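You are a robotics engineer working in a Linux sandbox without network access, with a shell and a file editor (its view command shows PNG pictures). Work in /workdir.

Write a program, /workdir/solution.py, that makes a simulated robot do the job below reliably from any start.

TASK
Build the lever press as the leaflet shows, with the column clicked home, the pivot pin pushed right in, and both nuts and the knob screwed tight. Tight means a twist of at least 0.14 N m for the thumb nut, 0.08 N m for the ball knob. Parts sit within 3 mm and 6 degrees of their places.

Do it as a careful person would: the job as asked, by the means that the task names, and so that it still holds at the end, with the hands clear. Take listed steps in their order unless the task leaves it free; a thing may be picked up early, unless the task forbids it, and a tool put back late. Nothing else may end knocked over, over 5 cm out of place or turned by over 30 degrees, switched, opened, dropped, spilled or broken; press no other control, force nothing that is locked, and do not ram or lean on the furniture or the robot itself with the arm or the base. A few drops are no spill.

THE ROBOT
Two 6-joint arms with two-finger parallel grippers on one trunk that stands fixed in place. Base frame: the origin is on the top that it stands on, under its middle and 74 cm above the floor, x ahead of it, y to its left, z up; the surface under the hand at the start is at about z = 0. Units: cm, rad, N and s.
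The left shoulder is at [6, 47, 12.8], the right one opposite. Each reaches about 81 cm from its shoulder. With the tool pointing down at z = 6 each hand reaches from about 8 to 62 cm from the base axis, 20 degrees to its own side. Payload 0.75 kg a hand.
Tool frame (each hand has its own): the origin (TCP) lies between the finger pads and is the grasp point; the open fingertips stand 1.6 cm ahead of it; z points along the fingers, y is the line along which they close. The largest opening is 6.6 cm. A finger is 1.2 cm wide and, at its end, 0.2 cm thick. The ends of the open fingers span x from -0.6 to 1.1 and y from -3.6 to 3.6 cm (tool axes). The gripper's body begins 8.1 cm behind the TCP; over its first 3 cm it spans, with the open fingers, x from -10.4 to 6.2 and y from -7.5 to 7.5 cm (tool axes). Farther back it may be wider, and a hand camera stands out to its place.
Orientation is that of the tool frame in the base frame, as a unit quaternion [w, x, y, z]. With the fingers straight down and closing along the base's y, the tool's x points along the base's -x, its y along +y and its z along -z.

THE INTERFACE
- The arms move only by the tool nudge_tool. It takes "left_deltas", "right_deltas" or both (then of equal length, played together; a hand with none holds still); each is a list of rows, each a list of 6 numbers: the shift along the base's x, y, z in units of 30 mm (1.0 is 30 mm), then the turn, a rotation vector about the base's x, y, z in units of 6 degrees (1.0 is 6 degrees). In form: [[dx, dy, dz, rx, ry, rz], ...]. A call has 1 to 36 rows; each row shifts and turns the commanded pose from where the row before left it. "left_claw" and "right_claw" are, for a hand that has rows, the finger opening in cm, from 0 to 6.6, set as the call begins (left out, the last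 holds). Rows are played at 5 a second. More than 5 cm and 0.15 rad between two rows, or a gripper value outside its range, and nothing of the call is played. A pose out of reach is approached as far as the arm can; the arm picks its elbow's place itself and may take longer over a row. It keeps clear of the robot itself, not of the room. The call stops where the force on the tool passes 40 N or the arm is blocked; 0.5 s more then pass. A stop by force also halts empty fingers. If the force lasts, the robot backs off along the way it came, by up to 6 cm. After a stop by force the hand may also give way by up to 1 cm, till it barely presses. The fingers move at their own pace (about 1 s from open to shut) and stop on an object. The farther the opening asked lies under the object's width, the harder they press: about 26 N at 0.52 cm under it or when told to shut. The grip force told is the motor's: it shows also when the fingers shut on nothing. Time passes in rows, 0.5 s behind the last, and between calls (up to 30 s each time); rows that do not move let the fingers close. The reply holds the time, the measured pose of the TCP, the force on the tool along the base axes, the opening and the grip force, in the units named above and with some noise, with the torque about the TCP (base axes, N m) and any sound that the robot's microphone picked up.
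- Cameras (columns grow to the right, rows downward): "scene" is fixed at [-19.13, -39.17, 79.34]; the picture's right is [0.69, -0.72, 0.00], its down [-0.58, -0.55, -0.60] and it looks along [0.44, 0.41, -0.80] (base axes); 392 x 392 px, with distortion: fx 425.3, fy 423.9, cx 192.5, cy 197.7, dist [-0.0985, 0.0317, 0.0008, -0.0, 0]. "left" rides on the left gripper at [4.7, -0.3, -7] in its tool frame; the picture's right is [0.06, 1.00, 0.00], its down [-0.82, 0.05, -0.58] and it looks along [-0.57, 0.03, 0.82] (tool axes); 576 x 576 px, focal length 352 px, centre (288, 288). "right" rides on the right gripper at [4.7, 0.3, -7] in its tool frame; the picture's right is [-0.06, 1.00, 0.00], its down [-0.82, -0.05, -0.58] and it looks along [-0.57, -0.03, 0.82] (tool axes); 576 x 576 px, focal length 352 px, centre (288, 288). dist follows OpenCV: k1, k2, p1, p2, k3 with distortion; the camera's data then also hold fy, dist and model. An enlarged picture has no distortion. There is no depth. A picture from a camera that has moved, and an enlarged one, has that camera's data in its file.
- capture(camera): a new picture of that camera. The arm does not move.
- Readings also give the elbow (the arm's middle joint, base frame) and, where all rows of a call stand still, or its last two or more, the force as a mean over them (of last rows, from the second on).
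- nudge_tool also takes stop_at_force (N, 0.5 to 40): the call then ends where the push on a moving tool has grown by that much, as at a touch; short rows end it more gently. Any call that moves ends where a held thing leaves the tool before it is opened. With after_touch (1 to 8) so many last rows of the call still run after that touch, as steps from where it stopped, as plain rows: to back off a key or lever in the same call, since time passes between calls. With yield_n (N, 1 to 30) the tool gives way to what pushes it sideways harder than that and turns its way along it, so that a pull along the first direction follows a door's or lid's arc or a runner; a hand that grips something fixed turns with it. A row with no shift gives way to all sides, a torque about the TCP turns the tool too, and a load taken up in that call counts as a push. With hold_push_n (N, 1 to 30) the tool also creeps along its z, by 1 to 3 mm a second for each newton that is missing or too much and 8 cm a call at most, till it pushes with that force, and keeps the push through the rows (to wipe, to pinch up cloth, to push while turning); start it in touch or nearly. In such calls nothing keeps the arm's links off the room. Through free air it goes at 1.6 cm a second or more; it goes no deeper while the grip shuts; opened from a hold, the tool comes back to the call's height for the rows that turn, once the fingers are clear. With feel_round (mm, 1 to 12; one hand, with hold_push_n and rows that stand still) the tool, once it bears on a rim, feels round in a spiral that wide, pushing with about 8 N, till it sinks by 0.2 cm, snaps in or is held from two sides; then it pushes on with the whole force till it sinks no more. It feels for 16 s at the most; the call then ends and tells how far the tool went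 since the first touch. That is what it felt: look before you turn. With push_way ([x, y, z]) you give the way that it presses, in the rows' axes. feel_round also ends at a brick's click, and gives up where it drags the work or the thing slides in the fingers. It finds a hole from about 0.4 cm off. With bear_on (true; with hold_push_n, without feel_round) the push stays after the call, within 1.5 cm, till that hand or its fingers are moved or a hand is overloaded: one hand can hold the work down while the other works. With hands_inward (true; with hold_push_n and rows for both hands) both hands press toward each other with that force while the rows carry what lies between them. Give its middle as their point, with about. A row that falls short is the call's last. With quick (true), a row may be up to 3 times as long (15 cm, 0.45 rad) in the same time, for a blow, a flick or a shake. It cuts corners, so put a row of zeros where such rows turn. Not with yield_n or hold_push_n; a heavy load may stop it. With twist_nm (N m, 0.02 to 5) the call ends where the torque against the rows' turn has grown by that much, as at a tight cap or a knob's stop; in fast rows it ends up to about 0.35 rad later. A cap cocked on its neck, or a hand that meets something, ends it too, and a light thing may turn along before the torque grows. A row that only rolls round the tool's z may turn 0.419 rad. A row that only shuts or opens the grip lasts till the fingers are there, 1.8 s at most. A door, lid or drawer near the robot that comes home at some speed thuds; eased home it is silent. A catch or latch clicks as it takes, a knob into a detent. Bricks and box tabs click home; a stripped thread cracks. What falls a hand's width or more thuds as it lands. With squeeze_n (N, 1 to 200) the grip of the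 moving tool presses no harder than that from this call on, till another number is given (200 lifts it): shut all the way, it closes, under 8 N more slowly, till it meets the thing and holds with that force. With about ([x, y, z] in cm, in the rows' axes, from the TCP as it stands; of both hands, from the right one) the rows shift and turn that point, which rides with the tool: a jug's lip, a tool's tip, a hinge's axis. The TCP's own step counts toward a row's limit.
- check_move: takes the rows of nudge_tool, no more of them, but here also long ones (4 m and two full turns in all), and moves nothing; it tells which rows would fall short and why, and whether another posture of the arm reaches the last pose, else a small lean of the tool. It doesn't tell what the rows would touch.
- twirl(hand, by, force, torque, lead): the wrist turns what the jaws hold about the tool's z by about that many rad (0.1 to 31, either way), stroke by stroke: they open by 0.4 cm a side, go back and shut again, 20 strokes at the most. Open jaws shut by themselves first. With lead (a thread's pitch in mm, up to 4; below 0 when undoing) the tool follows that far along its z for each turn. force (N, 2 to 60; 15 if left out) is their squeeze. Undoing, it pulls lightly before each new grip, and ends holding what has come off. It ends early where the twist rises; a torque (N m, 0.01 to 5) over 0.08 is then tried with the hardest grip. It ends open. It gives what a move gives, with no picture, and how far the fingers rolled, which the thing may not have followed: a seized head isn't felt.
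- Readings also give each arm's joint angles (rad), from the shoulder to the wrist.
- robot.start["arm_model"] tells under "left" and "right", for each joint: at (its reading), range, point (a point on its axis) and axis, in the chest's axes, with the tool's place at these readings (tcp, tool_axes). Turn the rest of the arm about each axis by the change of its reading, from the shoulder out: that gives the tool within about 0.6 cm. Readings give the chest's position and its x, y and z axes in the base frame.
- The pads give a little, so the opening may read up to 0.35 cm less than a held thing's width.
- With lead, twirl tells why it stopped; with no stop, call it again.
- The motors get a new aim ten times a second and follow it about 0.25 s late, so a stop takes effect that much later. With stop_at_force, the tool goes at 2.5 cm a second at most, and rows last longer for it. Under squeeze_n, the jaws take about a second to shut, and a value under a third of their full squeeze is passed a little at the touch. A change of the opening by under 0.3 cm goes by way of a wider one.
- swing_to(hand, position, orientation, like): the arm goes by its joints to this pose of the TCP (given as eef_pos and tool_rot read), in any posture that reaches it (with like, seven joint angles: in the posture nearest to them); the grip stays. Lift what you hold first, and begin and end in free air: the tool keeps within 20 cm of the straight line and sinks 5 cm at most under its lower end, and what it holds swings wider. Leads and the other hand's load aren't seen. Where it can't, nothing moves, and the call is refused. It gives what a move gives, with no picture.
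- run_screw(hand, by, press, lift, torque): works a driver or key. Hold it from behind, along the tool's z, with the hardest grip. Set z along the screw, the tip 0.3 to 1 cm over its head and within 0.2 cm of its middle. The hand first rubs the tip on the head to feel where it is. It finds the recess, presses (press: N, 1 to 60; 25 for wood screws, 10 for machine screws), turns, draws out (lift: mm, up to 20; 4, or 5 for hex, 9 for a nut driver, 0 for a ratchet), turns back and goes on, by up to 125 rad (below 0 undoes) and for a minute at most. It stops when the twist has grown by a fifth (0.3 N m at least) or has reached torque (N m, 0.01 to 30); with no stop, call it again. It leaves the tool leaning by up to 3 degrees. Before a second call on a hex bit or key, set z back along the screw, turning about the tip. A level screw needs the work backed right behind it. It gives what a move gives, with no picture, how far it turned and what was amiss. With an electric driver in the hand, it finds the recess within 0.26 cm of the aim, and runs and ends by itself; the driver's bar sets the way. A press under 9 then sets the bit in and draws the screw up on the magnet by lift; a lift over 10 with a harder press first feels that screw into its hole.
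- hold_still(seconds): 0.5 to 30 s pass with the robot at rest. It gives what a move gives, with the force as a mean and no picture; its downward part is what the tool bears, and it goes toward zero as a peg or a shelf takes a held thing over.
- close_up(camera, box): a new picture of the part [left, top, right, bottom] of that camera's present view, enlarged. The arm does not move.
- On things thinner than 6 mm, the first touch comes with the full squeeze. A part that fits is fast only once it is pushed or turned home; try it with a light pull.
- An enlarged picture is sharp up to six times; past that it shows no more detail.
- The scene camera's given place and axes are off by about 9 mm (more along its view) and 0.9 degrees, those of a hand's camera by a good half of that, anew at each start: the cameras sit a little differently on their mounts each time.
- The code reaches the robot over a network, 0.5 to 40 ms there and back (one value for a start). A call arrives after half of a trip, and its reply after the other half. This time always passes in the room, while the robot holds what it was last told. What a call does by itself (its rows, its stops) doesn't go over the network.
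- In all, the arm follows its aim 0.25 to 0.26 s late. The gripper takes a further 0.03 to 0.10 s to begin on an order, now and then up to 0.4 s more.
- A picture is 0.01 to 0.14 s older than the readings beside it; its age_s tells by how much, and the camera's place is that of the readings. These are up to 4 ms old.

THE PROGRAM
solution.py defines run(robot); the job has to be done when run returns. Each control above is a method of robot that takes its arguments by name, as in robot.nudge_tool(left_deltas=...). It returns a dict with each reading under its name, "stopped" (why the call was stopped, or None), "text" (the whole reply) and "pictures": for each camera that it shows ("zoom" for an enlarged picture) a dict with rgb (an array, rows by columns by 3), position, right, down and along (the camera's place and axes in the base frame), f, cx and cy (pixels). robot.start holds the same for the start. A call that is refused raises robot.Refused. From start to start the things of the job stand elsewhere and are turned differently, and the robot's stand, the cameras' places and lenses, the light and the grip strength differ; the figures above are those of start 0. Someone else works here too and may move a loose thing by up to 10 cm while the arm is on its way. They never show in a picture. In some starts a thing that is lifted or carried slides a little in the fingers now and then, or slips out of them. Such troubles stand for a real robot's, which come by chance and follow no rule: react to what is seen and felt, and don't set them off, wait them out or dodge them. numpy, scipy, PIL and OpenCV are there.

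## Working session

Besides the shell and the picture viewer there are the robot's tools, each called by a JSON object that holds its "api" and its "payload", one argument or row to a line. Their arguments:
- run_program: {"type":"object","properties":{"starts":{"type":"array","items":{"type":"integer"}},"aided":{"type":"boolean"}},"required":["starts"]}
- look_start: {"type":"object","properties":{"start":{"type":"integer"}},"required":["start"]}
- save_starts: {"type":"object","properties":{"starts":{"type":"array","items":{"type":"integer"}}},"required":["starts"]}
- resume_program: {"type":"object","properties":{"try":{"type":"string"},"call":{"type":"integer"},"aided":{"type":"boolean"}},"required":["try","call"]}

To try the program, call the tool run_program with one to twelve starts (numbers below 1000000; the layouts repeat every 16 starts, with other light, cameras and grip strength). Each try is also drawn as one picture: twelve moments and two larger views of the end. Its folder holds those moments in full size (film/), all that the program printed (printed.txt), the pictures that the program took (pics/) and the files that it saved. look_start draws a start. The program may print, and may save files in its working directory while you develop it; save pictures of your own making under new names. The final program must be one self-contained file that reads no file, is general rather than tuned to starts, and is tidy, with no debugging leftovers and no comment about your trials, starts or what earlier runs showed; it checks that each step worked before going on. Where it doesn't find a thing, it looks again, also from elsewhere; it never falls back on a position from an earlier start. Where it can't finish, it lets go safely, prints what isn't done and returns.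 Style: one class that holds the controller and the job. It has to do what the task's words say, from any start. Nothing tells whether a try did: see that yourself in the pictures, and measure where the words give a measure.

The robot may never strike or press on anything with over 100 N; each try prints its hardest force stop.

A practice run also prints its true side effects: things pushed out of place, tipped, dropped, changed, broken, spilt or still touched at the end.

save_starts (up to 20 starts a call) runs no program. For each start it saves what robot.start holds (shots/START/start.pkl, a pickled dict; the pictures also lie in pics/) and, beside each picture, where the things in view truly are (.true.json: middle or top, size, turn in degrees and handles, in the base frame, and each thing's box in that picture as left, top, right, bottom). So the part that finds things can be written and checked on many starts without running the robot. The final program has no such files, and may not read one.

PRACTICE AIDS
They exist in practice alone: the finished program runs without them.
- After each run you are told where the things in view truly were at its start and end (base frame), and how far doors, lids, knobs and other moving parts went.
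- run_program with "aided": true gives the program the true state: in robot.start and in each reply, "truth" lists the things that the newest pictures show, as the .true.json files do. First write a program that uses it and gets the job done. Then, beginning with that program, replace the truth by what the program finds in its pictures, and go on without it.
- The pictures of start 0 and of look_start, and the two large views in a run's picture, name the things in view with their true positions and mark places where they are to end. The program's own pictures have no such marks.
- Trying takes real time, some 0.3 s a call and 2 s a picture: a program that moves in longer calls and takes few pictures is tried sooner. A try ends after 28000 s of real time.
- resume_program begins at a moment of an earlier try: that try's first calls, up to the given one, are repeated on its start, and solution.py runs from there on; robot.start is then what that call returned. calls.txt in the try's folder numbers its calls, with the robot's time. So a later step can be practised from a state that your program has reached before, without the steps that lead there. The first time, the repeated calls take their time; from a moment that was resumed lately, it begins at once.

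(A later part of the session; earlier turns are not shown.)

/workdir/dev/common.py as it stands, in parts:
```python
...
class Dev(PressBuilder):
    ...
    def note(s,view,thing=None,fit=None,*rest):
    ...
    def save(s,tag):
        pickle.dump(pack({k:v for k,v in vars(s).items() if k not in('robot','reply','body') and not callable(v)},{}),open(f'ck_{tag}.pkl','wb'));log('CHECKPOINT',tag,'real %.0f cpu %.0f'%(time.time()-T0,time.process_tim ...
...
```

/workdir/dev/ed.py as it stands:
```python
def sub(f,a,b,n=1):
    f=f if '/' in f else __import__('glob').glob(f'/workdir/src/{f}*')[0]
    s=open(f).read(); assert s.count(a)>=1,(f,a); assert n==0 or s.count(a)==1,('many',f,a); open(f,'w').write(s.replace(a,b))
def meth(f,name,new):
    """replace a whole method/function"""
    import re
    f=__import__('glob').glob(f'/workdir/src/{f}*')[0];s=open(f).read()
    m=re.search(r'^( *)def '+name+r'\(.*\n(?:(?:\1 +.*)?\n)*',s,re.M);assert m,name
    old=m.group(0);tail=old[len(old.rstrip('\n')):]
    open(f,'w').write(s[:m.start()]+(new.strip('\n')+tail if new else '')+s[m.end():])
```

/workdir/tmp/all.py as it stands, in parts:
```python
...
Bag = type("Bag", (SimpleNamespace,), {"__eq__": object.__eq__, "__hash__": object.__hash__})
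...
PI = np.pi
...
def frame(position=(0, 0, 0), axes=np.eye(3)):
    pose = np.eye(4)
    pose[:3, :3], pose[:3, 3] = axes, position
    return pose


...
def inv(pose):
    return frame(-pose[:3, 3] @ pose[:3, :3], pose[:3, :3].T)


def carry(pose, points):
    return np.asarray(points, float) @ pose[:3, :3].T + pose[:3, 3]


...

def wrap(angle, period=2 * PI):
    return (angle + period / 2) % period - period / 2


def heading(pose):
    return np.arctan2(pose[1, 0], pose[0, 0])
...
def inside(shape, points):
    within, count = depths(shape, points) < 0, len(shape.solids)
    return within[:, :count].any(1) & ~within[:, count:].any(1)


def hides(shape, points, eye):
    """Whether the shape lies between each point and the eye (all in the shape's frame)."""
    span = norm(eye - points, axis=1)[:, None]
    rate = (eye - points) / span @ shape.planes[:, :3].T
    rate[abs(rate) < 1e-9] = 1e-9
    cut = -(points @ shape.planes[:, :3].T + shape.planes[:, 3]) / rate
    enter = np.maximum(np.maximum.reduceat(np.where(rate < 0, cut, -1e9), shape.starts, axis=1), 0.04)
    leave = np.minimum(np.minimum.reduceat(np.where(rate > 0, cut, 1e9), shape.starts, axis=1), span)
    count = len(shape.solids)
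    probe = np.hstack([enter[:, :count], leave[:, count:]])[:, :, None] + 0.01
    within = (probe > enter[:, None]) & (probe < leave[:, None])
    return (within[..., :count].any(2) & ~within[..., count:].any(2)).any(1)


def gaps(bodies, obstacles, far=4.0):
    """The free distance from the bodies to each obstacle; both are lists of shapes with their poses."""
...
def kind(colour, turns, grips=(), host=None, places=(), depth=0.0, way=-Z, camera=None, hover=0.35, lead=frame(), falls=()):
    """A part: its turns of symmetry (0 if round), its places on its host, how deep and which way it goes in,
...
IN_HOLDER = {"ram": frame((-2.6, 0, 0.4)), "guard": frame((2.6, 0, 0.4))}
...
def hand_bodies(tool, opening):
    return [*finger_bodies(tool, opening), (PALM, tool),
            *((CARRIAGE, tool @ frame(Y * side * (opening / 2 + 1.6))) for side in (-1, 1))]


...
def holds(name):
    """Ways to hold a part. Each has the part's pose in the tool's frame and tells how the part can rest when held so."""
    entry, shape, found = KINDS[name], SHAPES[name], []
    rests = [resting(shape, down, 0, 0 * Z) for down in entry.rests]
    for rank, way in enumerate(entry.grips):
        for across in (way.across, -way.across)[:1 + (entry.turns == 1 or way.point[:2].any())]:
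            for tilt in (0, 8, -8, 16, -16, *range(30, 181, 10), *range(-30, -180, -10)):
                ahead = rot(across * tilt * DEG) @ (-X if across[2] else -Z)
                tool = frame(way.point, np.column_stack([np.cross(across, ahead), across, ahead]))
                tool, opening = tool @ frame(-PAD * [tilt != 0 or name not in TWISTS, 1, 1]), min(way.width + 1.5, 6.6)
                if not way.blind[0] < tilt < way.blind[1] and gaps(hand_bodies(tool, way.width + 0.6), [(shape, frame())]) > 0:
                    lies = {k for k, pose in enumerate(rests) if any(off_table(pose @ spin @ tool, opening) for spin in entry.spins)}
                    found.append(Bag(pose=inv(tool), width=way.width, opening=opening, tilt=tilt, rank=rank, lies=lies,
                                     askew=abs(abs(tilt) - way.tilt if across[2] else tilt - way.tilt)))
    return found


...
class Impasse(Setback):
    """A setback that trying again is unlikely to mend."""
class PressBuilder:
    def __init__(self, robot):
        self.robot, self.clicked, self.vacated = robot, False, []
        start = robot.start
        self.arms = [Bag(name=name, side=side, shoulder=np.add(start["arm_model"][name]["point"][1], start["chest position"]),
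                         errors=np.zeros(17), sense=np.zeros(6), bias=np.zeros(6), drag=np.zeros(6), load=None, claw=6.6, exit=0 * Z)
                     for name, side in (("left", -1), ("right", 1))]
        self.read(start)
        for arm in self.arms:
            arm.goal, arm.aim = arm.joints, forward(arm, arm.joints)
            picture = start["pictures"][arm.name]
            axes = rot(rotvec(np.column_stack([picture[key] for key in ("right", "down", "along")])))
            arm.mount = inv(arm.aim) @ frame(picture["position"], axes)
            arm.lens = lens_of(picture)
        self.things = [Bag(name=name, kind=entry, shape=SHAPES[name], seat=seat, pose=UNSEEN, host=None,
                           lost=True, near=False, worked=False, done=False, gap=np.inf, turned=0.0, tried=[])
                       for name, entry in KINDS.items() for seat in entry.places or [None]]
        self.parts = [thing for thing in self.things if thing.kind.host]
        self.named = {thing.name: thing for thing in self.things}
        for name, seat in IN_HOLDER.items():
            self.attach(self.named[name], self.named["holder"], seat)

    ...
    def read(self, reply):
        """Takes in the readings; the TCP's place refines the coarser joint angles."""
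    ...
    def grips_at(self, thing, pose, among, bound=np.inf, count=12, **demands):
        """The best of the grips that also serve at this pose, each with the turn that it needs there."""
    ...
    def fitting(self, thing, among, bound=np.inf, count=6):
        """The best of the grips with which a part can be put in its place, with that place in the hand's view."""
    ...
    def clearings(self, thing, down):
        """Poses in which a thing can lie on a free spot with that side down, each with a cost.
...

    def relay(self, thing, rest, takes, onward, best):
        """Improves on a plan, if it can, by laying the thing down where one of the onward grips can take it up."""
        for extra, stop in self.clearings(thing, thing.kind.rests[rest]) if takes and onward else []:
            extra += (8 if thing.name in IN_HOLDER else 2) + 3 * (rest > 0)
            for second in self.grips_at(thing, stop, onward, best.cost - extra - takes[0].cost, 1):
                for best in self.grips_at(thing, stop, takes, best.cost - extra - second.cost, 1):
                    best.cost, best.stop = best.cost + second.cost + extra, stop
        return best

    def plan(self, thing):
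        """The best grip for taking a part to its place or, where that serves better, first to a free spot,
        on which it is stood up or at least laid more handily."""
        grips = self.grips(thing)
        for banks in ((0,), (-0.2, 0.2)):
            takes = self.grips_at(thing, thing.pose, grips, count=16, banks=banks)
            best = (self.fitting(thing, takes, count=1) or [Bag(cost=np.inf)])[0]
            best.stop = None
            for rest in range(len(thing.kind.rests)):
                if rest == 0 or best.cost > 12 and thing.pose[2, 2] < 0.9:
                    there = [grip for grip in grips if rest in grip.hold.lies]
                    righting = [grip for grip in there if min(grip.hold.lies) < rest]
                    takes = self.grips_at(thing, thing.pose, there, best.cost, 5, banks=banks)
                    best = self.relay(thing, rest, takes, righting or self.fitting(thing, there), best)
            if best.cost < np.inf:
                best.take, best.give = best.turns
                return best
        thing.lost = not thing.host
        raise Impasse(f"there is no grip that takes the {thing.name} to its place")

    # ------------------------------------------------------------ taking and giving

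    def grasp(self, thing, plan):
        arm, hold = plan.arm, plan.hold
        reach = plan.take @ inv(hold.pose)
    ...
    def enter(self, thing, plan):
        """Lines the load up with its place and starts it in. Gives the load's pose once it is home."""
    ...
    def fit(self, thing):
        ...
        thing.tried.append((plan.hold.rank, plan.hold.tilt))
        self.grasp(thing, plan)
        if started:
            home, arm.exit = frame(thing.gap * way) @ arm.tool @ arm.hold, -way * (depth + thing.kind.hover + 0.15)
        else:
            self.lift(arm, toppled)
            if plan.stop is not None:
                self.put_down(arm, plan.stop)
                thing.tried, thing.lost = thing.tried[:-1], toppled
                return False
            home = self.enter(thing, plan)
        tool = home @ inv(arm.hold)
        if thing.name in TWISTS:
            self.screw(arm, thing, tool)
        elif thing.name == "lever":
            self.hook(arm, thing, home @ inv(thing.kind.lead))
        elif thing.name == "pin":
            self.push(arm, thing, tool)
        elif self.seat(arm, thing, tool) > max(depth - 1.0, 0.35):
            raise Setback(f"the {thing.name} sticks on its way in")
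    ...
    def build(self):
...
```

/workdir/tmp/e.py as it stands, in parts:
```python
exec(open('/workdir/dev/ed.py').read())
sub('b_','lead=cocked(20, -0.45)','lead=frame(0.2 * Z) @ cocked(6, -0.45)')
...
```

```bash
cd /workdir && sed -n 251,450p src/f_sight.py; cat dev/dp.py; cat tmp/d1.py
```

```text
    def views_of(self, thing, way, count=3):
        """Takes views of a thing from several sides, first from where a shift along that way shows best."""
        middle, eyes = carry(thing.pose, thing.shape.middle), []
        for arm in sorted(self.arms, key=lambda a: norm(a.tool[:3, 3] - middle)):
            for tool in self.viewpoints(arm, thing, way):
                eye = unit((tool @ arm.mount)[:3, 3] - middle)
                if all(norm(eye - other) > 0.6 for other in eyes) and (view := self.look_from(arm, tool)):
                    eyes.append(eye)
                    yield view
                if len(eyes) == count:
                    return

    def examine(self, thing, floors):
        """Looks closely at where a thing seems to be, and finds whether and how it lies there."""
        middle = carry(thing.pose, thing.shape.middle)
        views = list(self.views_of(thing, thing.pose[2, :3], 5 if thing.shape.ball else 3))
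        seeds = [seed for seed in self.seeds(thing, views, *floors) if norm((seed[1] - middle)[:2]) < 3 + thing.shape.radius]
        find = self.discover(thing, views, seeds[:6], thing.kind.rests, floors)
        self.note("examined", thing.name, round(find.score, 2), carry(find.pose, thing.shape.middle), find.pose[2, :3])
        if find.score < 0.62 and thing.kind.host:
            leaning = self.discover(thing, views, seeds[:2], leanings(thing.kind.turns), floors, 0.12)
            self.note("leaning", thing.name, round(leaning.score, 2), carry(leaning.pose, thing.shape.middle), leaning.pose[2, :3])
            find = leaning if leaning.score > find.score + 0.07 else find
        if thing.shape.ball:
            centre = thing.shape.ball[0]
            flat = flat_side([(view, carry(fit.pose, centre)) for _, view, fit in find.fits])
            find.pose = frame(carry(find.pose, centre), rot(swing(-Z, flat))) @ frame(-centre)
        for _, view, fit in find.fits:
            self.note(view, thing, fit, find.pose)
        return find

    def sightings(self, thing):
        """Goes over the table, first near where a thing last was, and examines whatever looks like it."""
        floors = [t for t in self.things if t.name in ("base", "holder") and thing.kind.host and not t.lost]
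        outlooks = [(arm, frame(3 * Z) @ polar_pose(arm, *entry)) for arm in self.arms for entry in SURVEY]
        views, examined = [], []
        for arm, tool in sorted(outlooks, key=lambda outlook: norm((carry(outlook[1], (-10, 0, 27)) - thing.pose[:3, 3])[:2])):
            if view := self.look_from(arm, tool):
                views.append(view)
                seeds = [seed for seed in self.seeds(thing, [view], *floors) if all(norm(seed[1] - old) > 2.5 for old in examined)]
                hint = self.discover(thing, views[-2:], seeds[:6], thing.kind.rests, floors)
                place = carry(hint.pose, thing.shape.middle)
                if hint.score > 0.36 and all(norm(place - old) > 2.5 for old in examined):
                    examined.append(place)
                    self.move_to(thing, hint.pose)
                    yield self.examine(thing, floors)

    def seek(self, thing):
        """Looks for a thing until it is plainly seen, or else takes the likeliest sighting."""
        best, self.vacated = Bag(score=0.45, pose=thing.pose), [(member.shape, member.pose) for member in self.family(thing)]
        try:
            for find in self.sightings(thing):
                best = max(best, find, key=lambda each: each.score)
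                if best.score > 0.58:
                    break
        finally:
            self.vacated = []
            self.move_to(thing, best.pose)
        if best.score == 0.45:
            raise Impasse(f"the {thing.name} is nowhere to be seen")
        self.adopt(thing, best)

    def lose(self, view, thing):
        """Notes that a thing is missing from the view, alone or together with what it sat on."""
        while thing.host and self.spot(view, thing.host) is None:
            thing = thing.host
        thing.lost, thing.done = True, thing.done and not thing.host
        return Setback(f"the {thing.name} is not where it was")

    def move_to(self, thing, pose):
        """Notes a new pose for a thing and for all that is joined to it."""
        for member in self.family(thing):
            if member is not thing and (thing.done or not thing.host):
                member.pose = rigid(pose @ inv(thing.pose) @ member.pose)
        thing.pose = rigid(pose)

    def attach(self, thing, host, seat):
        thing.host, thing.pose, thing.lost = host, host.pose @ seat, False

    def root(self, thing):
        return self.root(thing.host) if thing.host else thing

    def family(self, thing):
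        return [t for t in self.things if t.pose is not None and self.root(t) is self.root(thing)]

    def vantage(self, arm, thing, tool):
        """That tool pose, or one a little aside from which more of the thing shows."""
        best, obstacles, room = Bag(length=-1, tool=tool), self.scenery(), None
        across = unit(tool[:3, 1] * [1, 1, 0])
        for x, y in ((0, 0), (3, 0), (-3, 0), (0, 3), (0, -3), (2, 3), (2, -3), (-2, 3), (-2, -3)):
            moved = frame(x * np.cross(Z, across) + y * across) @ tool
            joints = joints_for(arm, moved)
            gap = gaps(arm_bodies(arm, joints), obstacles, 1.5).min()
            room = gap if room is None else room
            if in_range(joints) and gap >= room:
                view = Bag(**vars(arm.lens), arm=arm, eye=moved @ arm.mount, opening=arm.opening)
                length = outline(view, thing.shape, inv(view.eye) @ thing.pose, self.screens(view, thing)).weight.sum()
                if length / (1 + 0.05 * np.hypot(x, y)) > best.length:
                    best = Bag(length=length / (1 + 0.05 * np.hypot(x, y)), tool=moved)
        return best.tool

    def viewpoints(self, arm, thing, way):
        """Tool poses from which a shift of the thing along that way (in its own axes) shows, the best first."""
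        found, obstacles = [], self.obstacles()
        middle, distance = carry(thing.pose, thing.shape.middle), 14 + 0.7 * thing.shape.radius
        for yaw, tilt, farther in [(y, t, f) for y in np.arange(12) * PI / 6 for t in (-0.3, 0, 0.3) for f in (0, 7)]:
            tool = frame(middle, rot(Z * yaw) @ rot(Y * (PI - tilt))) @ frame(-carry(arm.mount, Z * (distance + farther)))
            joints = joints_for(arm, tool)
            if in_range(joints) and joints[2] > STRETCHED and gaps(arm_bodies(arm, joints, 6.6), obstacles, 2.0).min() > 1.8:
                view = Bag(**vars(arm.lens), arm=arm, eye=tool @ arm.mount, opening=6.6)
                seen = inv(view.eye) @ thing.pose
                line = outline(view, thing.shape, seen, self.screens(view, thing), 100)
                found.append((line.weight @ abs(trace(view, line, seen)[2][:, :3] @ way) / (1 + strain(joints)), tool))
        return [tool for _, tool in sorted(found, key=lambda entry: -entry[0])]

    def shortfall(self, view, thing):
        """How far a part stays short of its place on its host; endless if it doesn't show there."""
        seen, entry = self.spot(view, self.named[thing.kind.host]), thing.kind
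        if seen is None:
            return np.inf
        home, screens = inv(view.eye) @ seen @ thing.seat, self.screens(view, thing)
        spread = np.append(0.05 + 0.3 * abs(entry.way), [0.02, 0.02, 0.02])
        starts = [home @ frame(-entry.way * gap) for gap in np.arange(0, entry.depth + 0.5, 0.4)]
        if thing.name == "lever":
            spread[:3], starts = (0.35, 0.05, 0.09), starts + [home @ step([x, 0, 0.3, 0, 0.08, 0]) for x in (-0.8, -0.4, 0.4, 0.8)]
        elif thing.name == "pin":
            spread[4], starts = 0.15, [start @ turn(Y * roll * DEG) for start in starts for roll in (0, -20, 20)]
        elif thing.name == "knob":
            spread[:3], starts = 0.3, starts + slide(view, thing.shape, [home], 1.0, screens)
        fits = [self.rate(view, thing, snap(view, thing.shape, start, spread, screens, 0.25), screens) for start in starts]
        fit = max(fits, key=lambda f: f.score + 0.02 * (f is fits[0]))
        self.note(view, thing, fit, seen @ thing.seat)
        if fit.score < 0.4:
            return np.inf
        thing.offset = inv(home) @ fit.pose
        return np.hypot(min(thing.offset[:3, 3] @ entry.way, 0), thing.offset[0, 3] * (thing.name == "lever"))

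    def inspect(self, thing):
        """Measures how far a part is from home, from further sides if the first view leaves doubt.
        A wide gap counts only if two views agree on it."""
        self.attach(thing, self.named[thing.kind.host], thing.seat)
        found, thing.gap, thing.lost = [], np.inf, True
        for view in self.views_of(thing, X if thing.name == "lever" else thing.kind.way):
            found.append(self.shortfall(view, thing))
            sure = [gap for gap in found if gap < 0.8 or gap < np.inf and np.isclose(found, gap, atol=0.5).sum() > 1]
            thing.gap = min(sure, default=np.inf)
            if thing.gap < SEATED[thing.name] or len(sure) > 1:
                break
        if any(self.root(later) is self.root(thing) for later in self.parts[self.parts.index(thing) + 1:-1]):
            thing.gap = 0.0
        thing.lost = thing.gap == np.inf
        thing.done = thing.worked and thing.gap < SEATED[thing.name] + 0.04 * len(thing.tried[1:4])
        self.note("gap", np.array(found), self.true(thing))
        if not thing.lost and not thing.done:
            thing.pose = rigid(thing.pose @ thing.offset)

    def follow(self, view, thing, seen):
        """Refines where this arm saw a thing a moment ago; None if it is no longer there."""
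        fit = snap(view, thing.shape, inv(view.eye) @ seen, FOLLOW_SPREAD, self.screens(view, thing), 0.2)
        self.note(view, thing, fit, seen)
        return view.eye @ fit.pose if fit.score > 0.4 or fit.length < 5 else None

    def spot(self, view, thing):
        """Where a standing thing shows, as this arm reckons, or None. All that is joined to it is moved along."""
        fit = self.match(view, thing, thing.pose, 0.15)
        if fit.score < 0.6:
            wide = self.match(view, thing, thing.pose, 0.8)
            fit = wide if wide.score > fit.score + 0.08 else fit
        self.note(view, thing, fit)
        if fit.score < 0.38:
            return None
        seen, middle, thing.lost = view.eye @ fit.pose, thing.shape.middle, False
        axes = rot(Z * heading(seen @ inv(thing.pose)) * (thing.kind.turns > 0 or thing.host is None))
        self.move_to(thing, frame((carry(seen, middle) - axes @ carry(thing.pose, middle)) * [1, 1, 0], axes) @ thing.pose)
        return seen

    def check_hold(self, view):
        """Measures how the load lies between the fingers: as it was grasped, unless it has plainly slid."""
        arm, thing = view.arm, view.arm.load
        back, screens = inv(arm.mount), self.screens(view, thing)
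        lever = adjoint(inv(arm.hold) @ frame(PAD))
        fit = snap(view, thing.shape, back @ arm.hold, lever * HOLD_SPREAD ** 2 @ lever.T, screens, 0.2, back @ arm.grasp)
        if fit.score < 0.68:
            loose, reach = lever * (HOLD_SPREAD * [5, 1, 5, 2, 3, 2]) ** 2 @ lever.T, 1.2 if fit.score > 0.4 else 2.2
            pivoted = [back @ pivot(Y * angle) @ arm.grasp for angle in np.arange(-15, 16) / 10]
            starts = slide(view, thing.shape, pivoted, reach, screens) + slide(view, thing.shape, [back @ arm.grasp], reach, screens, 2)
            other = max((snap(view, thing.shape, start, loose, screens, 0.3, min(pivoted, key=lambda p: norm((p - start)[:3, :3])))
                         for start in starts), key=lambda f: f.score, default=fit)
            if other.score > fit.score + 0.05 + 1 / (other.length + 1):
                fit, arm.grasp = other, arm.mount @ other.pose
                self.note("SLID", self.true(thing))
        self.note(view, thing, fit)
        arm.hold = arm.mount @ fit.pose

    def note(self, *what):
        pass
# offline: can a dropped part be planned back to its place?  dp.py seed count [names]
exec(open('/workdir/dev/off.py').read())
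rng=np.random.default_rng(int(sys.argv[1]));names=sys.argv[3:] or 'plate nut nest guard column head bush spring ram lever pin knob'.split()
ORDER='survey plate nut nest guard column head bush spring ram lever pin knob'.split()
RUNS=[os.path.basename(os.path.dirname(f)) for f in sorted(glob.glob('/workdir/runs/062_*/ck_knob.pkl')+glob.glob('/workdir/runs/059_*/ck_pin.pkl'))]
def case(name,seed):
    rng=np.random.default_rng(seed);run=RUNS[rng.integers(len(RUNS))];b=ck(run,ORDER[ORDER.index(name)-1])
    if name=='plate': b.named['base'].pose=ck(run,'plate').named['base'].pose
    t=next(p for p in b.parts if p.name==name and not p.done) if name!='knob' else b.named['knob'];B=b.named['base']
    a=t.pose[:3,3] if t.pose[2,3]<5 else B.pose[:3,3];t.host=None;t.done=False;t.tried=[];k=rng.integers(len(t.kind.rests))
    while True:
        p=a+(B.pose[:3,3]-a)*rng.uniform()+rng.normal(0,4,3);P=resting(t.shape,t.kind.rests[k],rng.uniform(0,7),p);q=carry(inv(B.pose),p);on=abs(q[0])<9.5 and abs(q[1])<4.8
        P=frame(Z*1.42*on)@P;g=gaps([(t.shape,P)],b.scenery(t)).min()
        if g>0: break
    t.pose=P;return b,t,f'{name} seed {seed} {run} rest {k} at {p[:2].round()} on {on} room {g:.1f}'
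if __name__=='__main__' and int(sys.argv[2]):
  for name in names:
    res=[];t0=time.time()
    for i in range(int(sys.argv[2])):
        b,t,txt=case(name,int(sys.argv[1])*1000+i*20+ORDER.index(name));ch=[]
        try:
            for hop in range(6):
                p=b.plan(t);ch.append((p.arm.name[0],p.hold.rank,p.hold.tilt,round(p.cost)))
                if p.stop is None: break
                t.pose=p.stop
            res.append(hop)
            if hop==5: print('  LOOP',txt,ch)
        except Setback: res.append('X');print('  FAIL',txt,ch)
    print(name,*res,round(time.time()-t0),'s',flush=True)
import sys;A=sys.argv[1:];sys.argv=['',0,0]
exec(open('/workdir/dev/dp.py').read())
def show(L): return [(k.arm.name[0],k.hold.rank,k.hold.tilt,round(float(k.cost),1)) for k in L[:8]]
ims=[]
for a in A:
    name,seed=a.split(':');b,t,txt=case(name,int(seed));print(txt);g=b.grips(t)
    print(' takes',show(b.grips_at(t,t.pose,g,count=16)));print(' banked',show(b.grips_at(t,t.pose,g,count=16,banks=(-.2,.2))));print(' fit',show(b.fitting(t,g)))
    im=np.full((500,500,3),255,np.uint8);c=t.pose[:2,3]
    for sh,P in b.scenery():
        for s in sh.solids: cv2.polylines(im,[cv2.convexHull(((carry(P,s)[:,:2]-c)*[10,-10]+250).astype(np.int32))],True,(255,0,0) if sh is t.shape else (0,0,0))
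    ims.append(im)
sheet(ims,'/workdir/tmp/a.png',min(4,len(ims)),370)
```

```bash
cd /workdir && cat build.py && cat dev/ed.py && cat dev/common.py && cat dev/s.sh dev/l.sh dev/judge.py
```

```text
import glob,sys
src=''.join(open(f).read() for f in sorted(glob.glob('/workdir/src/*.py')))
if len(sys.argv)>1:
    src="import os\nos.environ['OMP_NUM_THREADS']=os.environ['OPENBLAS_NUM_THREADS']='1'\n"+src+'\n\n'+open('/workdir/dev/tr.py').read()+open('/workdir/dev/common.py').read()+'\nARGS='+repr(sys.argv[2:])+'\n'+open(f'/workdir/dev/{sys.argv[1]}.py').read()
open('/workdir/solution.py','w').write(src)
import ast,builtins,re
def lint(src,final):
    import symtable
    top=symtable.symtable(src,'s','exec');G={s.get_name() for s in top.get_symbols() if s.is_assigned() or s.is_imported() or s.is_namespace()}|set(dir(builtins))
    def walk(t):
        for s in t.get_symbols():
            if s.is_global() and s.get_name() not in G: print('UNDEFINED',s.get_name(),'in',t.get_name())
        for c in t.get_children(): walk(c)
    walk(top);tree=ast.parse(src)
    D={n.name for n in ast.walk(tree) if isinstance(n,ast.FunctionDef)};S={n.attr for n in ast.walk(tree) if isinstance(n,ast.Attribute) and isinstance(n.ctx,ast.Store)}
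    for a in set(re.findall(r'self\.(\w+)',src))-D-S: print('NO ATTR',a)
    if final:
        for n in (G-set(dir(builtins)))|D:
            if len(re.findall(r'\b'+n+r'\b',src))<2: print('UNUSED',n)
lint(src,len(sys.argv)==1)
def sub(f,a,b,n=1):
    f=f if '/' in f else __import__('glob').glob(f'/workdir/src/{f}*')[0]
    s=open(f).read(); assert s.count(a)>=1,(f,a); assert n==0 or s.count(a)==1,('many',f,a); open(f,'w').write(s.replace(a,b))
def meth(f,name,new):
    """replace a whole method/function"""
    import re
    f=__import__('glob').glob(f'/workdir/src/{f}*')[0];s=open(f).read()
    m=re.search(r'^( *)def '+name+r'\(.*\n(?:(?:\1 +.*)?\n)*',s,re.M);assert m,name
    old=m.group(0);tail=old[len(old.rstrip('\n')):]
    open(f,'w').write(s[:m.start()]+(new.strip('\n')+tail if new else '')+s[m.end():])
import pickle,time,traceback,sys
np.set_printoptions(precision=2,suppress=True,linewidth=200)
T0=time.time()
LOG=open('log.txt','w')
def log(*a): print(*a,file=LOG,flush=True)
CAP=1900
class Capped(Exception): pass
class Spy:
    def __init__(s,r): s.r=r;s.start=r.start;s.Refused=r.Refused;s.n=s.count=0;s.truth={};s.seen={};s.rel={}
    def watch(s,t):
        n=NAMES[t['name']]
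        if n=='nut': return
        L=s.seen.setdefault(n,[]);c=np.array(t['centre']);k=min(L,key=lambda k:norm(k[0]-c),default=None)
        held=any(a.load and a.load.name==n and norm(a.tool[:3,3]-c)<60 for a in s.b.arms)
        if k is None or n=='nut' and len(L)<2 and norm(k[0]-c)>1: return L.append([c,s.n,held,t['yaw']])
        if norm(k[0]-c)>.7 and not held and not k[2]: log('  MOVED',n,f'#{k[1]}..{s.n}',k[0],k[3],'->',c,t['yaw'],'tilt',t['tilt'],'tools',*[a.tool[:3,3].round() for a in s.b.arms])
        k[:]=c,s.n,held,t['yaw']
    def held(s,r):
        for a in s.b.arms:
            L=[t for t in r.get('truth') or [] if a.load and NAMES.get(t['name'])==a.load.name]
            if not a.load: s.rel.pop(a.name,0)
            if not L or a.name+'_joint angles' not in r: continue
            T=tool_at(a,np.delete(r[a.name+'_joint angles'],2));t=min(L,key=lambda t:norm(T[:3,3]-t['centre']));rel=carry(inv(T),t['centre']);old=s.rel.get(a.name)
            if old is not None and norm(rel-old)>.7 and not a.exit.any(): log('  SLIP',a.load.name,f'#{s.n}',rel-old,'tool',T[:3,3].round(),'at',t['centre'],'tilt',t['tilt'],'w',r[a.name+'_width'])
            s.rel[a.name]=rel
    def __getattr__(s,name):
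        def call(**k):
            s.count+=1
            if s.count>CAP or time.time()-T0>3300: log('   CAPPED');print('CAPPED');raise Capped
            r=getattr(s.r,name)(**k);s.n+=1;s.held(r)
            for t in r.get('truth') or []:
                if t['name'] in NAMES: s.watch(t)
            for t in r.get('truth') or []:
                if t['name'] in NAMES: s.truth[NAMES[t['name']]]=[u for u in r['truth'] if u['name']==t['name']]
            extra=[l for l in r.get('text','').split('\n') if l.strip() and ('short' in l or 'reach' in l or not l.startswith(('left','right','t:','chest','truth','stops so far')))]
            if name=='check_move' and 'fall short' in r['text'] and 'other arm' not in r['text']: log('   CHECK',r['text'][:140].replace('\n',' | '))
            if name not in('capture','close_up','check_move'):
                h=k.get('hand') or ('left' if 'left_deltas' in k else 'right')
                log(f'   #{s.n} {name} {h[0]} t={r["t"]:.0f}',{a:(len(b) if 'deltas' in a else b) for a,b in k.items() if a not in('hand','position','orientation','like') and 'claw' not in a},np.array(r[h+'_eef_pos']),'F',np.array(r[h+'_wrist_force']),'w',r[h+'_width'],round(r[h+'_gripper_force']),*(['Tz',r[h+'_ft_torque'][2]] if 'twist_nm' in k else []),' | '.join(extra).replace('; the commanded pose is now the measured one',''))
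            return r
        return call
def pack(o,memo):
    if id(o) in memo: return memo[id(o)]
    if isinstance(o,Bag):
        for n in KINDS:
            if o is KINDS[n]: return ('@kind',n)
            if o is SHAPES[n]: return ('@shape',n)
        d=memo[id(o)]={'@bag':1};d.update({k:pack(v,memo) for k,v in vars(o).items()});return d
    if isinstance(o,list): return [pack(v,memo) for v in o]
    if isinstance(o,dict): return {k:pack(v,memo) for k,v in o.items()}
    return o
def unpack(o,memo):
    if id(o) in memo: return memo[id(o)]
    if isinstance(o,tuple) and len(o)==2 and isinstance(o[0],str) and o[0] in('@kind','@shape'): return (KINDS if o[0]=='@kind' else SHAPES)[o[1]]
    if isinstance(o,dict) and '@bag' in o:
        b=memo[id(o)]=Bag();vars(b).update({k:unpack(v,memo) for k,v in o.items() if k!='@bag'});return b
    if isinstance(o,list): return [unpack(v,memo) for v in o]
    if isinstance(o,dict): return {k:unpack(v,memo) for k,v in o.items()}
    return o
class Dev(PressBuilder):
    def __init__(s,r,run=None,tag=None):
        import glob
        if run is None: super().__init__(Spy(r));pickle.dump(dict(r.start),open('start.pkl','wb'))
        else:
            super().__init__(Bag(start=pickle.load(open('/workdir/shots/0/start.pkl','rb'))));s.robot=Spy(r);d=glob.glob(f'/workdir/runs/{run}*')[0];s.restore(f'{d}/ck_{tag}.pkl')
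            s.robot.n=int([l for l in open(d+'/log.txt') if l.startswith(f'CHECKPOINT {tag} ')][-1].split()[-1])
        s.robot.b=s
    def look(s,arm):
        v=super().look(arm)
        with open('looks.pkl','ab') as f: pickle.dump(dict(n=s.robot.n,h=arm.name,st={k:x for k,x in s.reply.items() if k not in('pictures','text','truth')},truth=[t for L in s.robot.truth.values() for t in L]),f)
        return v
    def note(s,view,thing=None,fit=None,*rest):
        if isinstance(view,str): return log('  ',view,*[x for x in(thing,fit,*rest) if x is not None])
        a=view.arm;held=a.load is thing
        ref=inv(a.mount)@a.hold if held else inv(view.eye)@rest[0] if rest else inv(view.eye)@thing.pose if thing.pose is not None else fit.pose
        d=twist_of(inv(ref)@fit.pose)
        log(f'  fit#{s.robot.n}',thing.name,'held' if held else '','%.2f len %.0f'%(fit.score,fit.length),d[:3],d[3:]/DEG)
        view.im=draw(view,thing.shape,fit.pose,s.screens(view,thing),getattr(view,'im',None),1,(0,255,255) if held else (255,0,255))
        view.n=getattr(view,'n',s.robot.n);im=view.im.copy();cv2.putText(im,str(view.n),(5,25),0,.8,(255,0,0),2)
        cv2.imwrite(f'v{view.n:04d}.jpg',im[...,::-1])
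    def adopt(s,t,f):
        super().adopt(t,f);c=carry(t.pose,t.shape.middle)
        for k in sorted(s.robot.truth.get(t.name,[]),key=lambda k:norm(k['centre']-c))[:1]: log('   found truly',k['centre'],'yaw',k['yaw'],'tilt',k['tilt'],'believed tilt %.0f'%(np.arccos(np.clip(t.pose[2,2],-1,1))/DEG))
    def drop(s,arm,rng):
        h=rng.uniform(0,12);a=rng.uniform(0,2*PI);s.rise(arm,h);t=arm.load
        p=[np.clip(j,LOWEST,HIGHEST) for j in straight_line(arm,arm.tool,frame([3*np.cos(a),3*np.sin(a),2])@arm.tool@turn(rng.normal(0,.15,3)),1.0)]
        arm.claw=6.6;s.drive(arm,p+p[-1:]*6,free=False);log('   DROP',t.name,arm.tool[:3,3]);raise Setback('test drop')
    def save(s,tag):
        pickle.dump(pack({k:v for k,v in vars(s).items() if k not in('robot','reply','body') and not callable(v)},{}),open(f'ck_{tag}.pkl','wb'));log('CHECKPOINT',tag,'real %.0f cpu %.0f'%(time.time()-T0,time.process_time()),s.robot.n)
    def restore(s,path):
        lens=[a.lens for a in s.arms];seats=[t.seat for t in s.things];vars(s).update(unpack(pickle.load(open(path,'rb')),{}))
        for t,q in zip(s.things,seats): t.seat=q
        for a,l in zip(s.arms,lens): a.lens=l
    def tell(s,*names):
        for n in names:
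            for t in s.robot.truth.get(n,[]): log('  TRUTH',n,*[v for k,v in t.items() if k not in('name','size')])
    def true(s,t):
        """truth of a thing relative to the true base: centre offset from its place, yaw, tilt"""
        L=s.robot.truth.get(t.name);B=s.robot.truth.get('base')
        if not L or not B: return ''
        B=B[0];G=frame([*B['centre'][:2],0],rot(Z*B['yaw']*DEG));P=frame();u=t
        while u.kind.host: P=u.seat@P;u=s.named[u.kind.host]
        want=carry(P,t.shape.middle);k=min(L,key=lambda k:norm(carry(inv(G),k['centre'])-want))
        return f"TRUE {carry(inv(G),k['centre'])-want} yaw {wrap(k['yaw']-B['yaw'],360):.0f} tilt {k['tilt']} z {k['foot_top_z']} base {B['centre'][:2]} {B['yaw']:.0f} {B['tilt']}"
#!/bin/bash
for r in "$@"; do echo "## $(basename /workdir/runs/$r*)"; /workdir/dev/l.sh $r "CHECKPOINT survey" | grep -E "${G:-MOVED|SLIP|SETBACK|SLID|found|slid|stopped|thud|crack|Error|CHECKPOINT end|refused}" | cut -c1-${W:-190} | head -${N:-30}; done
#!/bin/bash
/workdir/dev/lg.sh "$@" | grep -v "^ #.* [0-9]* $" | grep -v "MOVED nut.* 3.1\]" | sed 's/base \[[^]]*\] [-0-9]* //g'
exec(open('/workdir/dev/off.py').read())
def judge(tag,T):
    B=[t for t in T if t['name']=='press base'][0];G=frame([*B['centre'][:2],0],rot(Z*B['yaw']*DEG));out=[];seen=0
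    for t in T:
        n=NAMES[t['name']];k=KINDS[n]
        if not k.host: continue
        seen+=1;P=frame();u=KINDS[k.host]
        while u.host: P=u.places[0]@P;u=KINDS[u.host]
        e=min((carry(inv(G),t['centre'])-carry(P@p,SHAPES[n].middle) for p in k.places),key=norm)
        y=wrap(t['yaw']-B['yaw'],360/k.turns) if k.turns else 0
        if norm(e)>.2 or abs(y)>2 or n in('pin',): out.append(f"{n} {e.round(2)} {y:.0f}"+(f" t{t['tilt']}" if 'tilt' in t else ''))
    print(tag,seen,'|'.join(out))
if __name__=='__main__':
  for p in sys.argv[1:]:
    for d in sorted(glob.glob(f'/workdir/runs/{p}*')):
        f=open(d+'/looks.pkl','rb')
        while True:
            try: L=pickle.load(f)
            except EOFError: break
        judge(os.path.basename(d),L['truth'])
```

```bash
cd /workdir && cat > tmp/e1.py <<'EOF'
exec(open('/workdir/dev/ed.py').read())
sub('/workdir/build.py',"if len(sys.argv)>1:\n","""def strip(src):
    src=src.replace('\\n    def note(self, *what):\\n        pass\\n','').replace('except self.robot.Refused as why:\\n            self.note','except self.robot.Refused:\\n            self.note')
    L=[l for l in src.split('\\n') if not l.strip().startswith(('self.note(','self.save('))]
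    ind=lambda l:len(l)-len(l.lstrip())
    return '\\n'.join(l for l,m in zip(L,L[1:]+['']) if not(l.endswith(':') and l.strip().startswith(('if ','for ')) and ind(m)<=ind(l)))
if len(sys.argv)==1: src=strip(src);open('/workdir/final.py','w').write(src)
else:
""")
# holes count as room for the fingers
sub('d_','''                if not way.blind[0] < tilt < way.blind[1] and gaps(hand_bodies(tool, way.width + 0.6), [(shape, frame())]) > 0:
''','''                if not way.blind[0] < tilt < way.blind[1] and not overlaps(hand_bodies(tool, way.width + 0.6), shape):
''')
sub('a_','''def hides(''','''def overlaps(bodies, shape):
    """Whether any of the bodies, with their poses in the shape's frame, cuts into it."""
    return any(inside(shape, carry(pose, body.skin)).any() or inside(body, carry(inv(pose), shape.skin)).any() for body, pose in bodies)


def hides(''')
meth('g_','relay','''
    def relay(self, thing, rest, takes, onward, best):
        """Improves on a plan, if it can, by laying the thing down where one of the onward grips can take it up."""
        detour = (8 if thing.name in IN_HOLDER else 2) + 8 * thing.stops.count(rest)
        if rest > 0:
            detour += 3 if any(0 in grip.hold.lies for grip in onward) else 30
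        for extra, stop in self.clearings(thing, thing.kind.rests[rest]) if takes and onward and detour < best.cost else []:
            for second in self.grips_at(thing, stop, onward, best.cost - detour - extra - takes[0].cost, 1):
                for best in self.grips_at(thing, stop, takes, best.cost - detour - extra - second.cost, 1):
                    best.cost, best.stop, best.rest = best.cost + second.cost + detour + extra, stop, rest
        return best
''')
meth('g_','plan','''
    def plan(self, thing):
        """The best grip for taking a part to its place or, where that serves better, first to a free spot,
        on which it is stood up or at least laid more handily."""
        grips = self.grips(thing)
        for banks in ((0,), (-0.2, 0.2)):
            direct = self.grips_at(thing, thing.pose, self.fitting(thing, grips), count=1, banks=banks)
            for grip in direct:
                grip.turns.reverse()
            direct += self.fitting(thing, self.grips_at(thing, thing.pose, grips, count=16, banks=banks), count=1)
            best = min(direct, key=lambda grip: grip.cost, default=Bag(cost=np.inf))
            best.stop = None
            for rest in range(len(thing.kind.rests)):
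                if rest == 0 or best.cost > 12 and thing.pose[2, 2] < 0.9:
                    there = [grip for grip in grips if rest in grip.hold.lies]
                    righting = [grip for grip in there if min(grip.hold.lies) < rest]
                    takes = self.grips_at(thing, thing.pose, there, best.cost, 5, banks=banks)
                    best = self.relay(thing, rest, takes, righting or self.fitting(thing, there), best)
            if best.cost < np.inf:
                best.take, best.give = best.turns
                return best
        thing.lost = not thing.host
        raise Impasse(f"there is no grip that takes the {thing.name} to its place")
''')
sub('e_',"turned=0.0, tried=[])","turned=0.0, tried=[], stops=[])")
sub('h_',"thing.tried, thing.lost = thing.tried[:-1], toppled","thing.tried, thing.stops, thing.lost = thing.tried[:-1], [*thing.stops, plan.rest], toppled")
sub('h_',"            home = self.enter(thing, plan)\n","            thing.stops = []\n            home = self.enter(thing, plan)\n")
sub('/workdir/dev/common.py',"for t,q in zip(s.things,seats): t.seat=q","for t,q in zip(s.things,seats): t.seat=q;t.stops=getattr(t,'stops',[])")
EOF
python3 tmp/e1.py && python3 build.py && python3 -c "import ast;ast.parse(open('/workdir/final.py').read())" && grep -n "note\|self.true\|self.save" final.py | head; python3 build.py full; cat dev/off.py | head -30; cat dev/full.py; (timeout 500 python3 dev/dp.py 1 13 plate nut > tmp/dp1.txt &  timeout 500 python3 dev/dp.py 1 13 head pin knob > tmp/dp2.txt; wait); cat tmp/dp1.txt tmp/dp2.txt
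```

```text
UNUSED __init__
UNUSED run
UNUSED wrap
import os,sys,glob,pickle,time
os.environ['OMP_NUM_THREADS']=os.environ['OPENBLAS_NUM_THREADS']='1'
sys.path.insert(0,'/workdir/dev')
from sheet import sheet,gam,dec
SRC=''.join(open(f).read() for f in sorted(glob.glob('/workdir/src/*.py')))+'\n'+open('/workdir/dev/tr.py').read()
open('/workdir/tmp/all.py','w').write(SRC);exec(compile(SRC,'/workdir/tmp/all.py','exec'))
np.set_printoptions(precision=2,suppress=True,linewidth=200)
def offline(s):
    D=pickle.load(open(f'/workdir/data/sv/{s}.pkl','rb'))
    R=Bag(start=pickle.load(open(f'/workdir/shots/{s%16}/start.pkl','rb')));b=PressBuilder(R);V=[]
    for d in D:
        R.capture=lambda camera:dict(text='',pictures={camera:dec(d['pic'])})
        b.read(d['st']);V.append(b.look(b.arms[d['h']=='right']))
    return b,V,all_truth(D)
def err(t,T,G):
    e=min((twist_of(inv(p)@G@t.pose) for n,p in T if n==t.name),key=lambda e:norm(e[:2]),default=np.full(6,np.nan))
    return norm(e[:2]),wrap(e[5],2*PI/t.kind.turns)/DEG if t.kind.turns else 0
def solved(s):
    b,V,T=offline(s);it=iter(V);b.look=lambda a:next(it);b.drive=b.aim_at=lambda *a,**k:None;b.survey();return b,V,T
def ck(run,tag):
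    import __main__;cwd=os.getcwd();os.chdir('/workdir/tmp');exec(open('/workdir/dev/common.py').read(),vars(__main__));os.chdir(cwd)
    b=__main__.Dev(Bag(start=None,Refused=KeyError),run,tag);b.allowed=b.set_claw=lambda *a,**k:True;return b
def looks(run):
    import json
    d=glob.glob(f'/workdir/runs/{run}*')[0];L=[]
    with open(d+'/looks.pkl','rb') as f:
        while True:
            try: L.append(pickle.load(f))
            except EOFError: break
    F=sorted((f for f in glob.glob(d+'/pics/*.png') if not os.path.basename(f).startswith('000')),key=lambda f:int(os.path.basename(f).split('_')[0]))
def run(robot):
    if not ARGS: b=Dev(robot);b.survey();b.save('survey')
    else: b=Dev(robot,*ARGS[0].split(':'))
    try: b.build()
    except Exception: log(traceback.format_exc());print('CRASH')
    b.save('end')
plate 0 0 0 0 0 1 0 0 0 0 0 0 0 11 s
nut 1 0 2 2 2 1 2 0 2 2 0 0 1 62 s
head 1 0 1 1 1 1 1 2 1 2 0 1 2 13 s
  LOOP pin seed 1031 062_start54 rest 1 at [  7. -19.] on False room 4.0 [('r', 0, 50, 12), ('r', 0, 50, 12), ('r', 0, 50, 12), ('r', 0, 50, 12), ('r', 0, 50, 12), ('r', 0, 50, 12)]
  FAIL pin seed 1051 059_start35 rest 1 at [ 34. -25.] on False room 0.0 []
  FAIL pin seed 1111 062_start53 rest 1 at [13. -8.] on False room 0.7 []
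  FAIL pin seed 1151 062_start48 rest 1 at [ 21. -28.] on False room 0.5 []
pin 0 5 X 1 1 X 1 X 2 1 0 1 0 55 s
  LOOP knob seed 1232 059_start41 rest 1 at [ 12. -27.] on False room 4.0 [('r', 0, 50, 12), ('r', 0, 50, 11), ('r', 0, 50, 11), ('r', 0, 50, 11), ('r', 0, 50, 11), ('r', 0, 50, 11)]
knob 1 1 1 2 1 1 1 0 2 1 1 5 1 126 s
```

```bash
cd /workdir && cat > tmp/e1.py <<'EOF'
exec(open('/workdir/dev/ed.py').read())
sub('g_',"detour += 3 if any","detour += 12 if any")
sub('g_',"if rest == 0 or best.cost > 12 and thing.pose[2, 2] < 0.9:","if rest == 0 or best.cost > 16 and thing.pose[2, 2] < 0.9:")
sub('/workdir/dev/dp.py',"t.pose=p.stop","t.pose=p.stop;t.stops.append(p.rest)")
sub('a_','''def wrap(angle, period=2 * PI):
    return (angle + period / 2) % period - period / 2


''','')
open('/workdir/dev/tr.py','a').write('\ndef wrap(angle, period=2 * PI):\n    return (angle + period / 2) % period - period / 2\n')
EOF
python3 tmp/e1.py && python3 build.py && python3 build.py full && cp -r src tmp/src_063 && (timeout 500 python3 dev/dp.py 1 13 pin nest > tmp/dp1.txt &  timeout 500 python3 dev/dp.py 1 12 knob > tmp/dp2.txt; wait); cat tmp/dp1.txt tmp/dp2.txt
```

```text
UNUSED run
UNUSED __init__
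  FAIL pin seed 1051 059_start35 rest 1 at [ 34. -25.] on False room 0.0 []
  FAIL pin seed 1111 062_start53 rest 1 at [13. -8.] on False room 0.7 []
  FAIL pin seed 1151 062_start48 rest 1 at [ 21. -28.] on False room 0.5 []
pin 0 1 X 1 1 X 1 X 2 1 0 1 0 31 s
nest 0 1 0 2 2 0 2 2 2 0 0 0 0 32 s
knob 1 1 1 2 1 1 1 0 2 1 1 1 88 s
```

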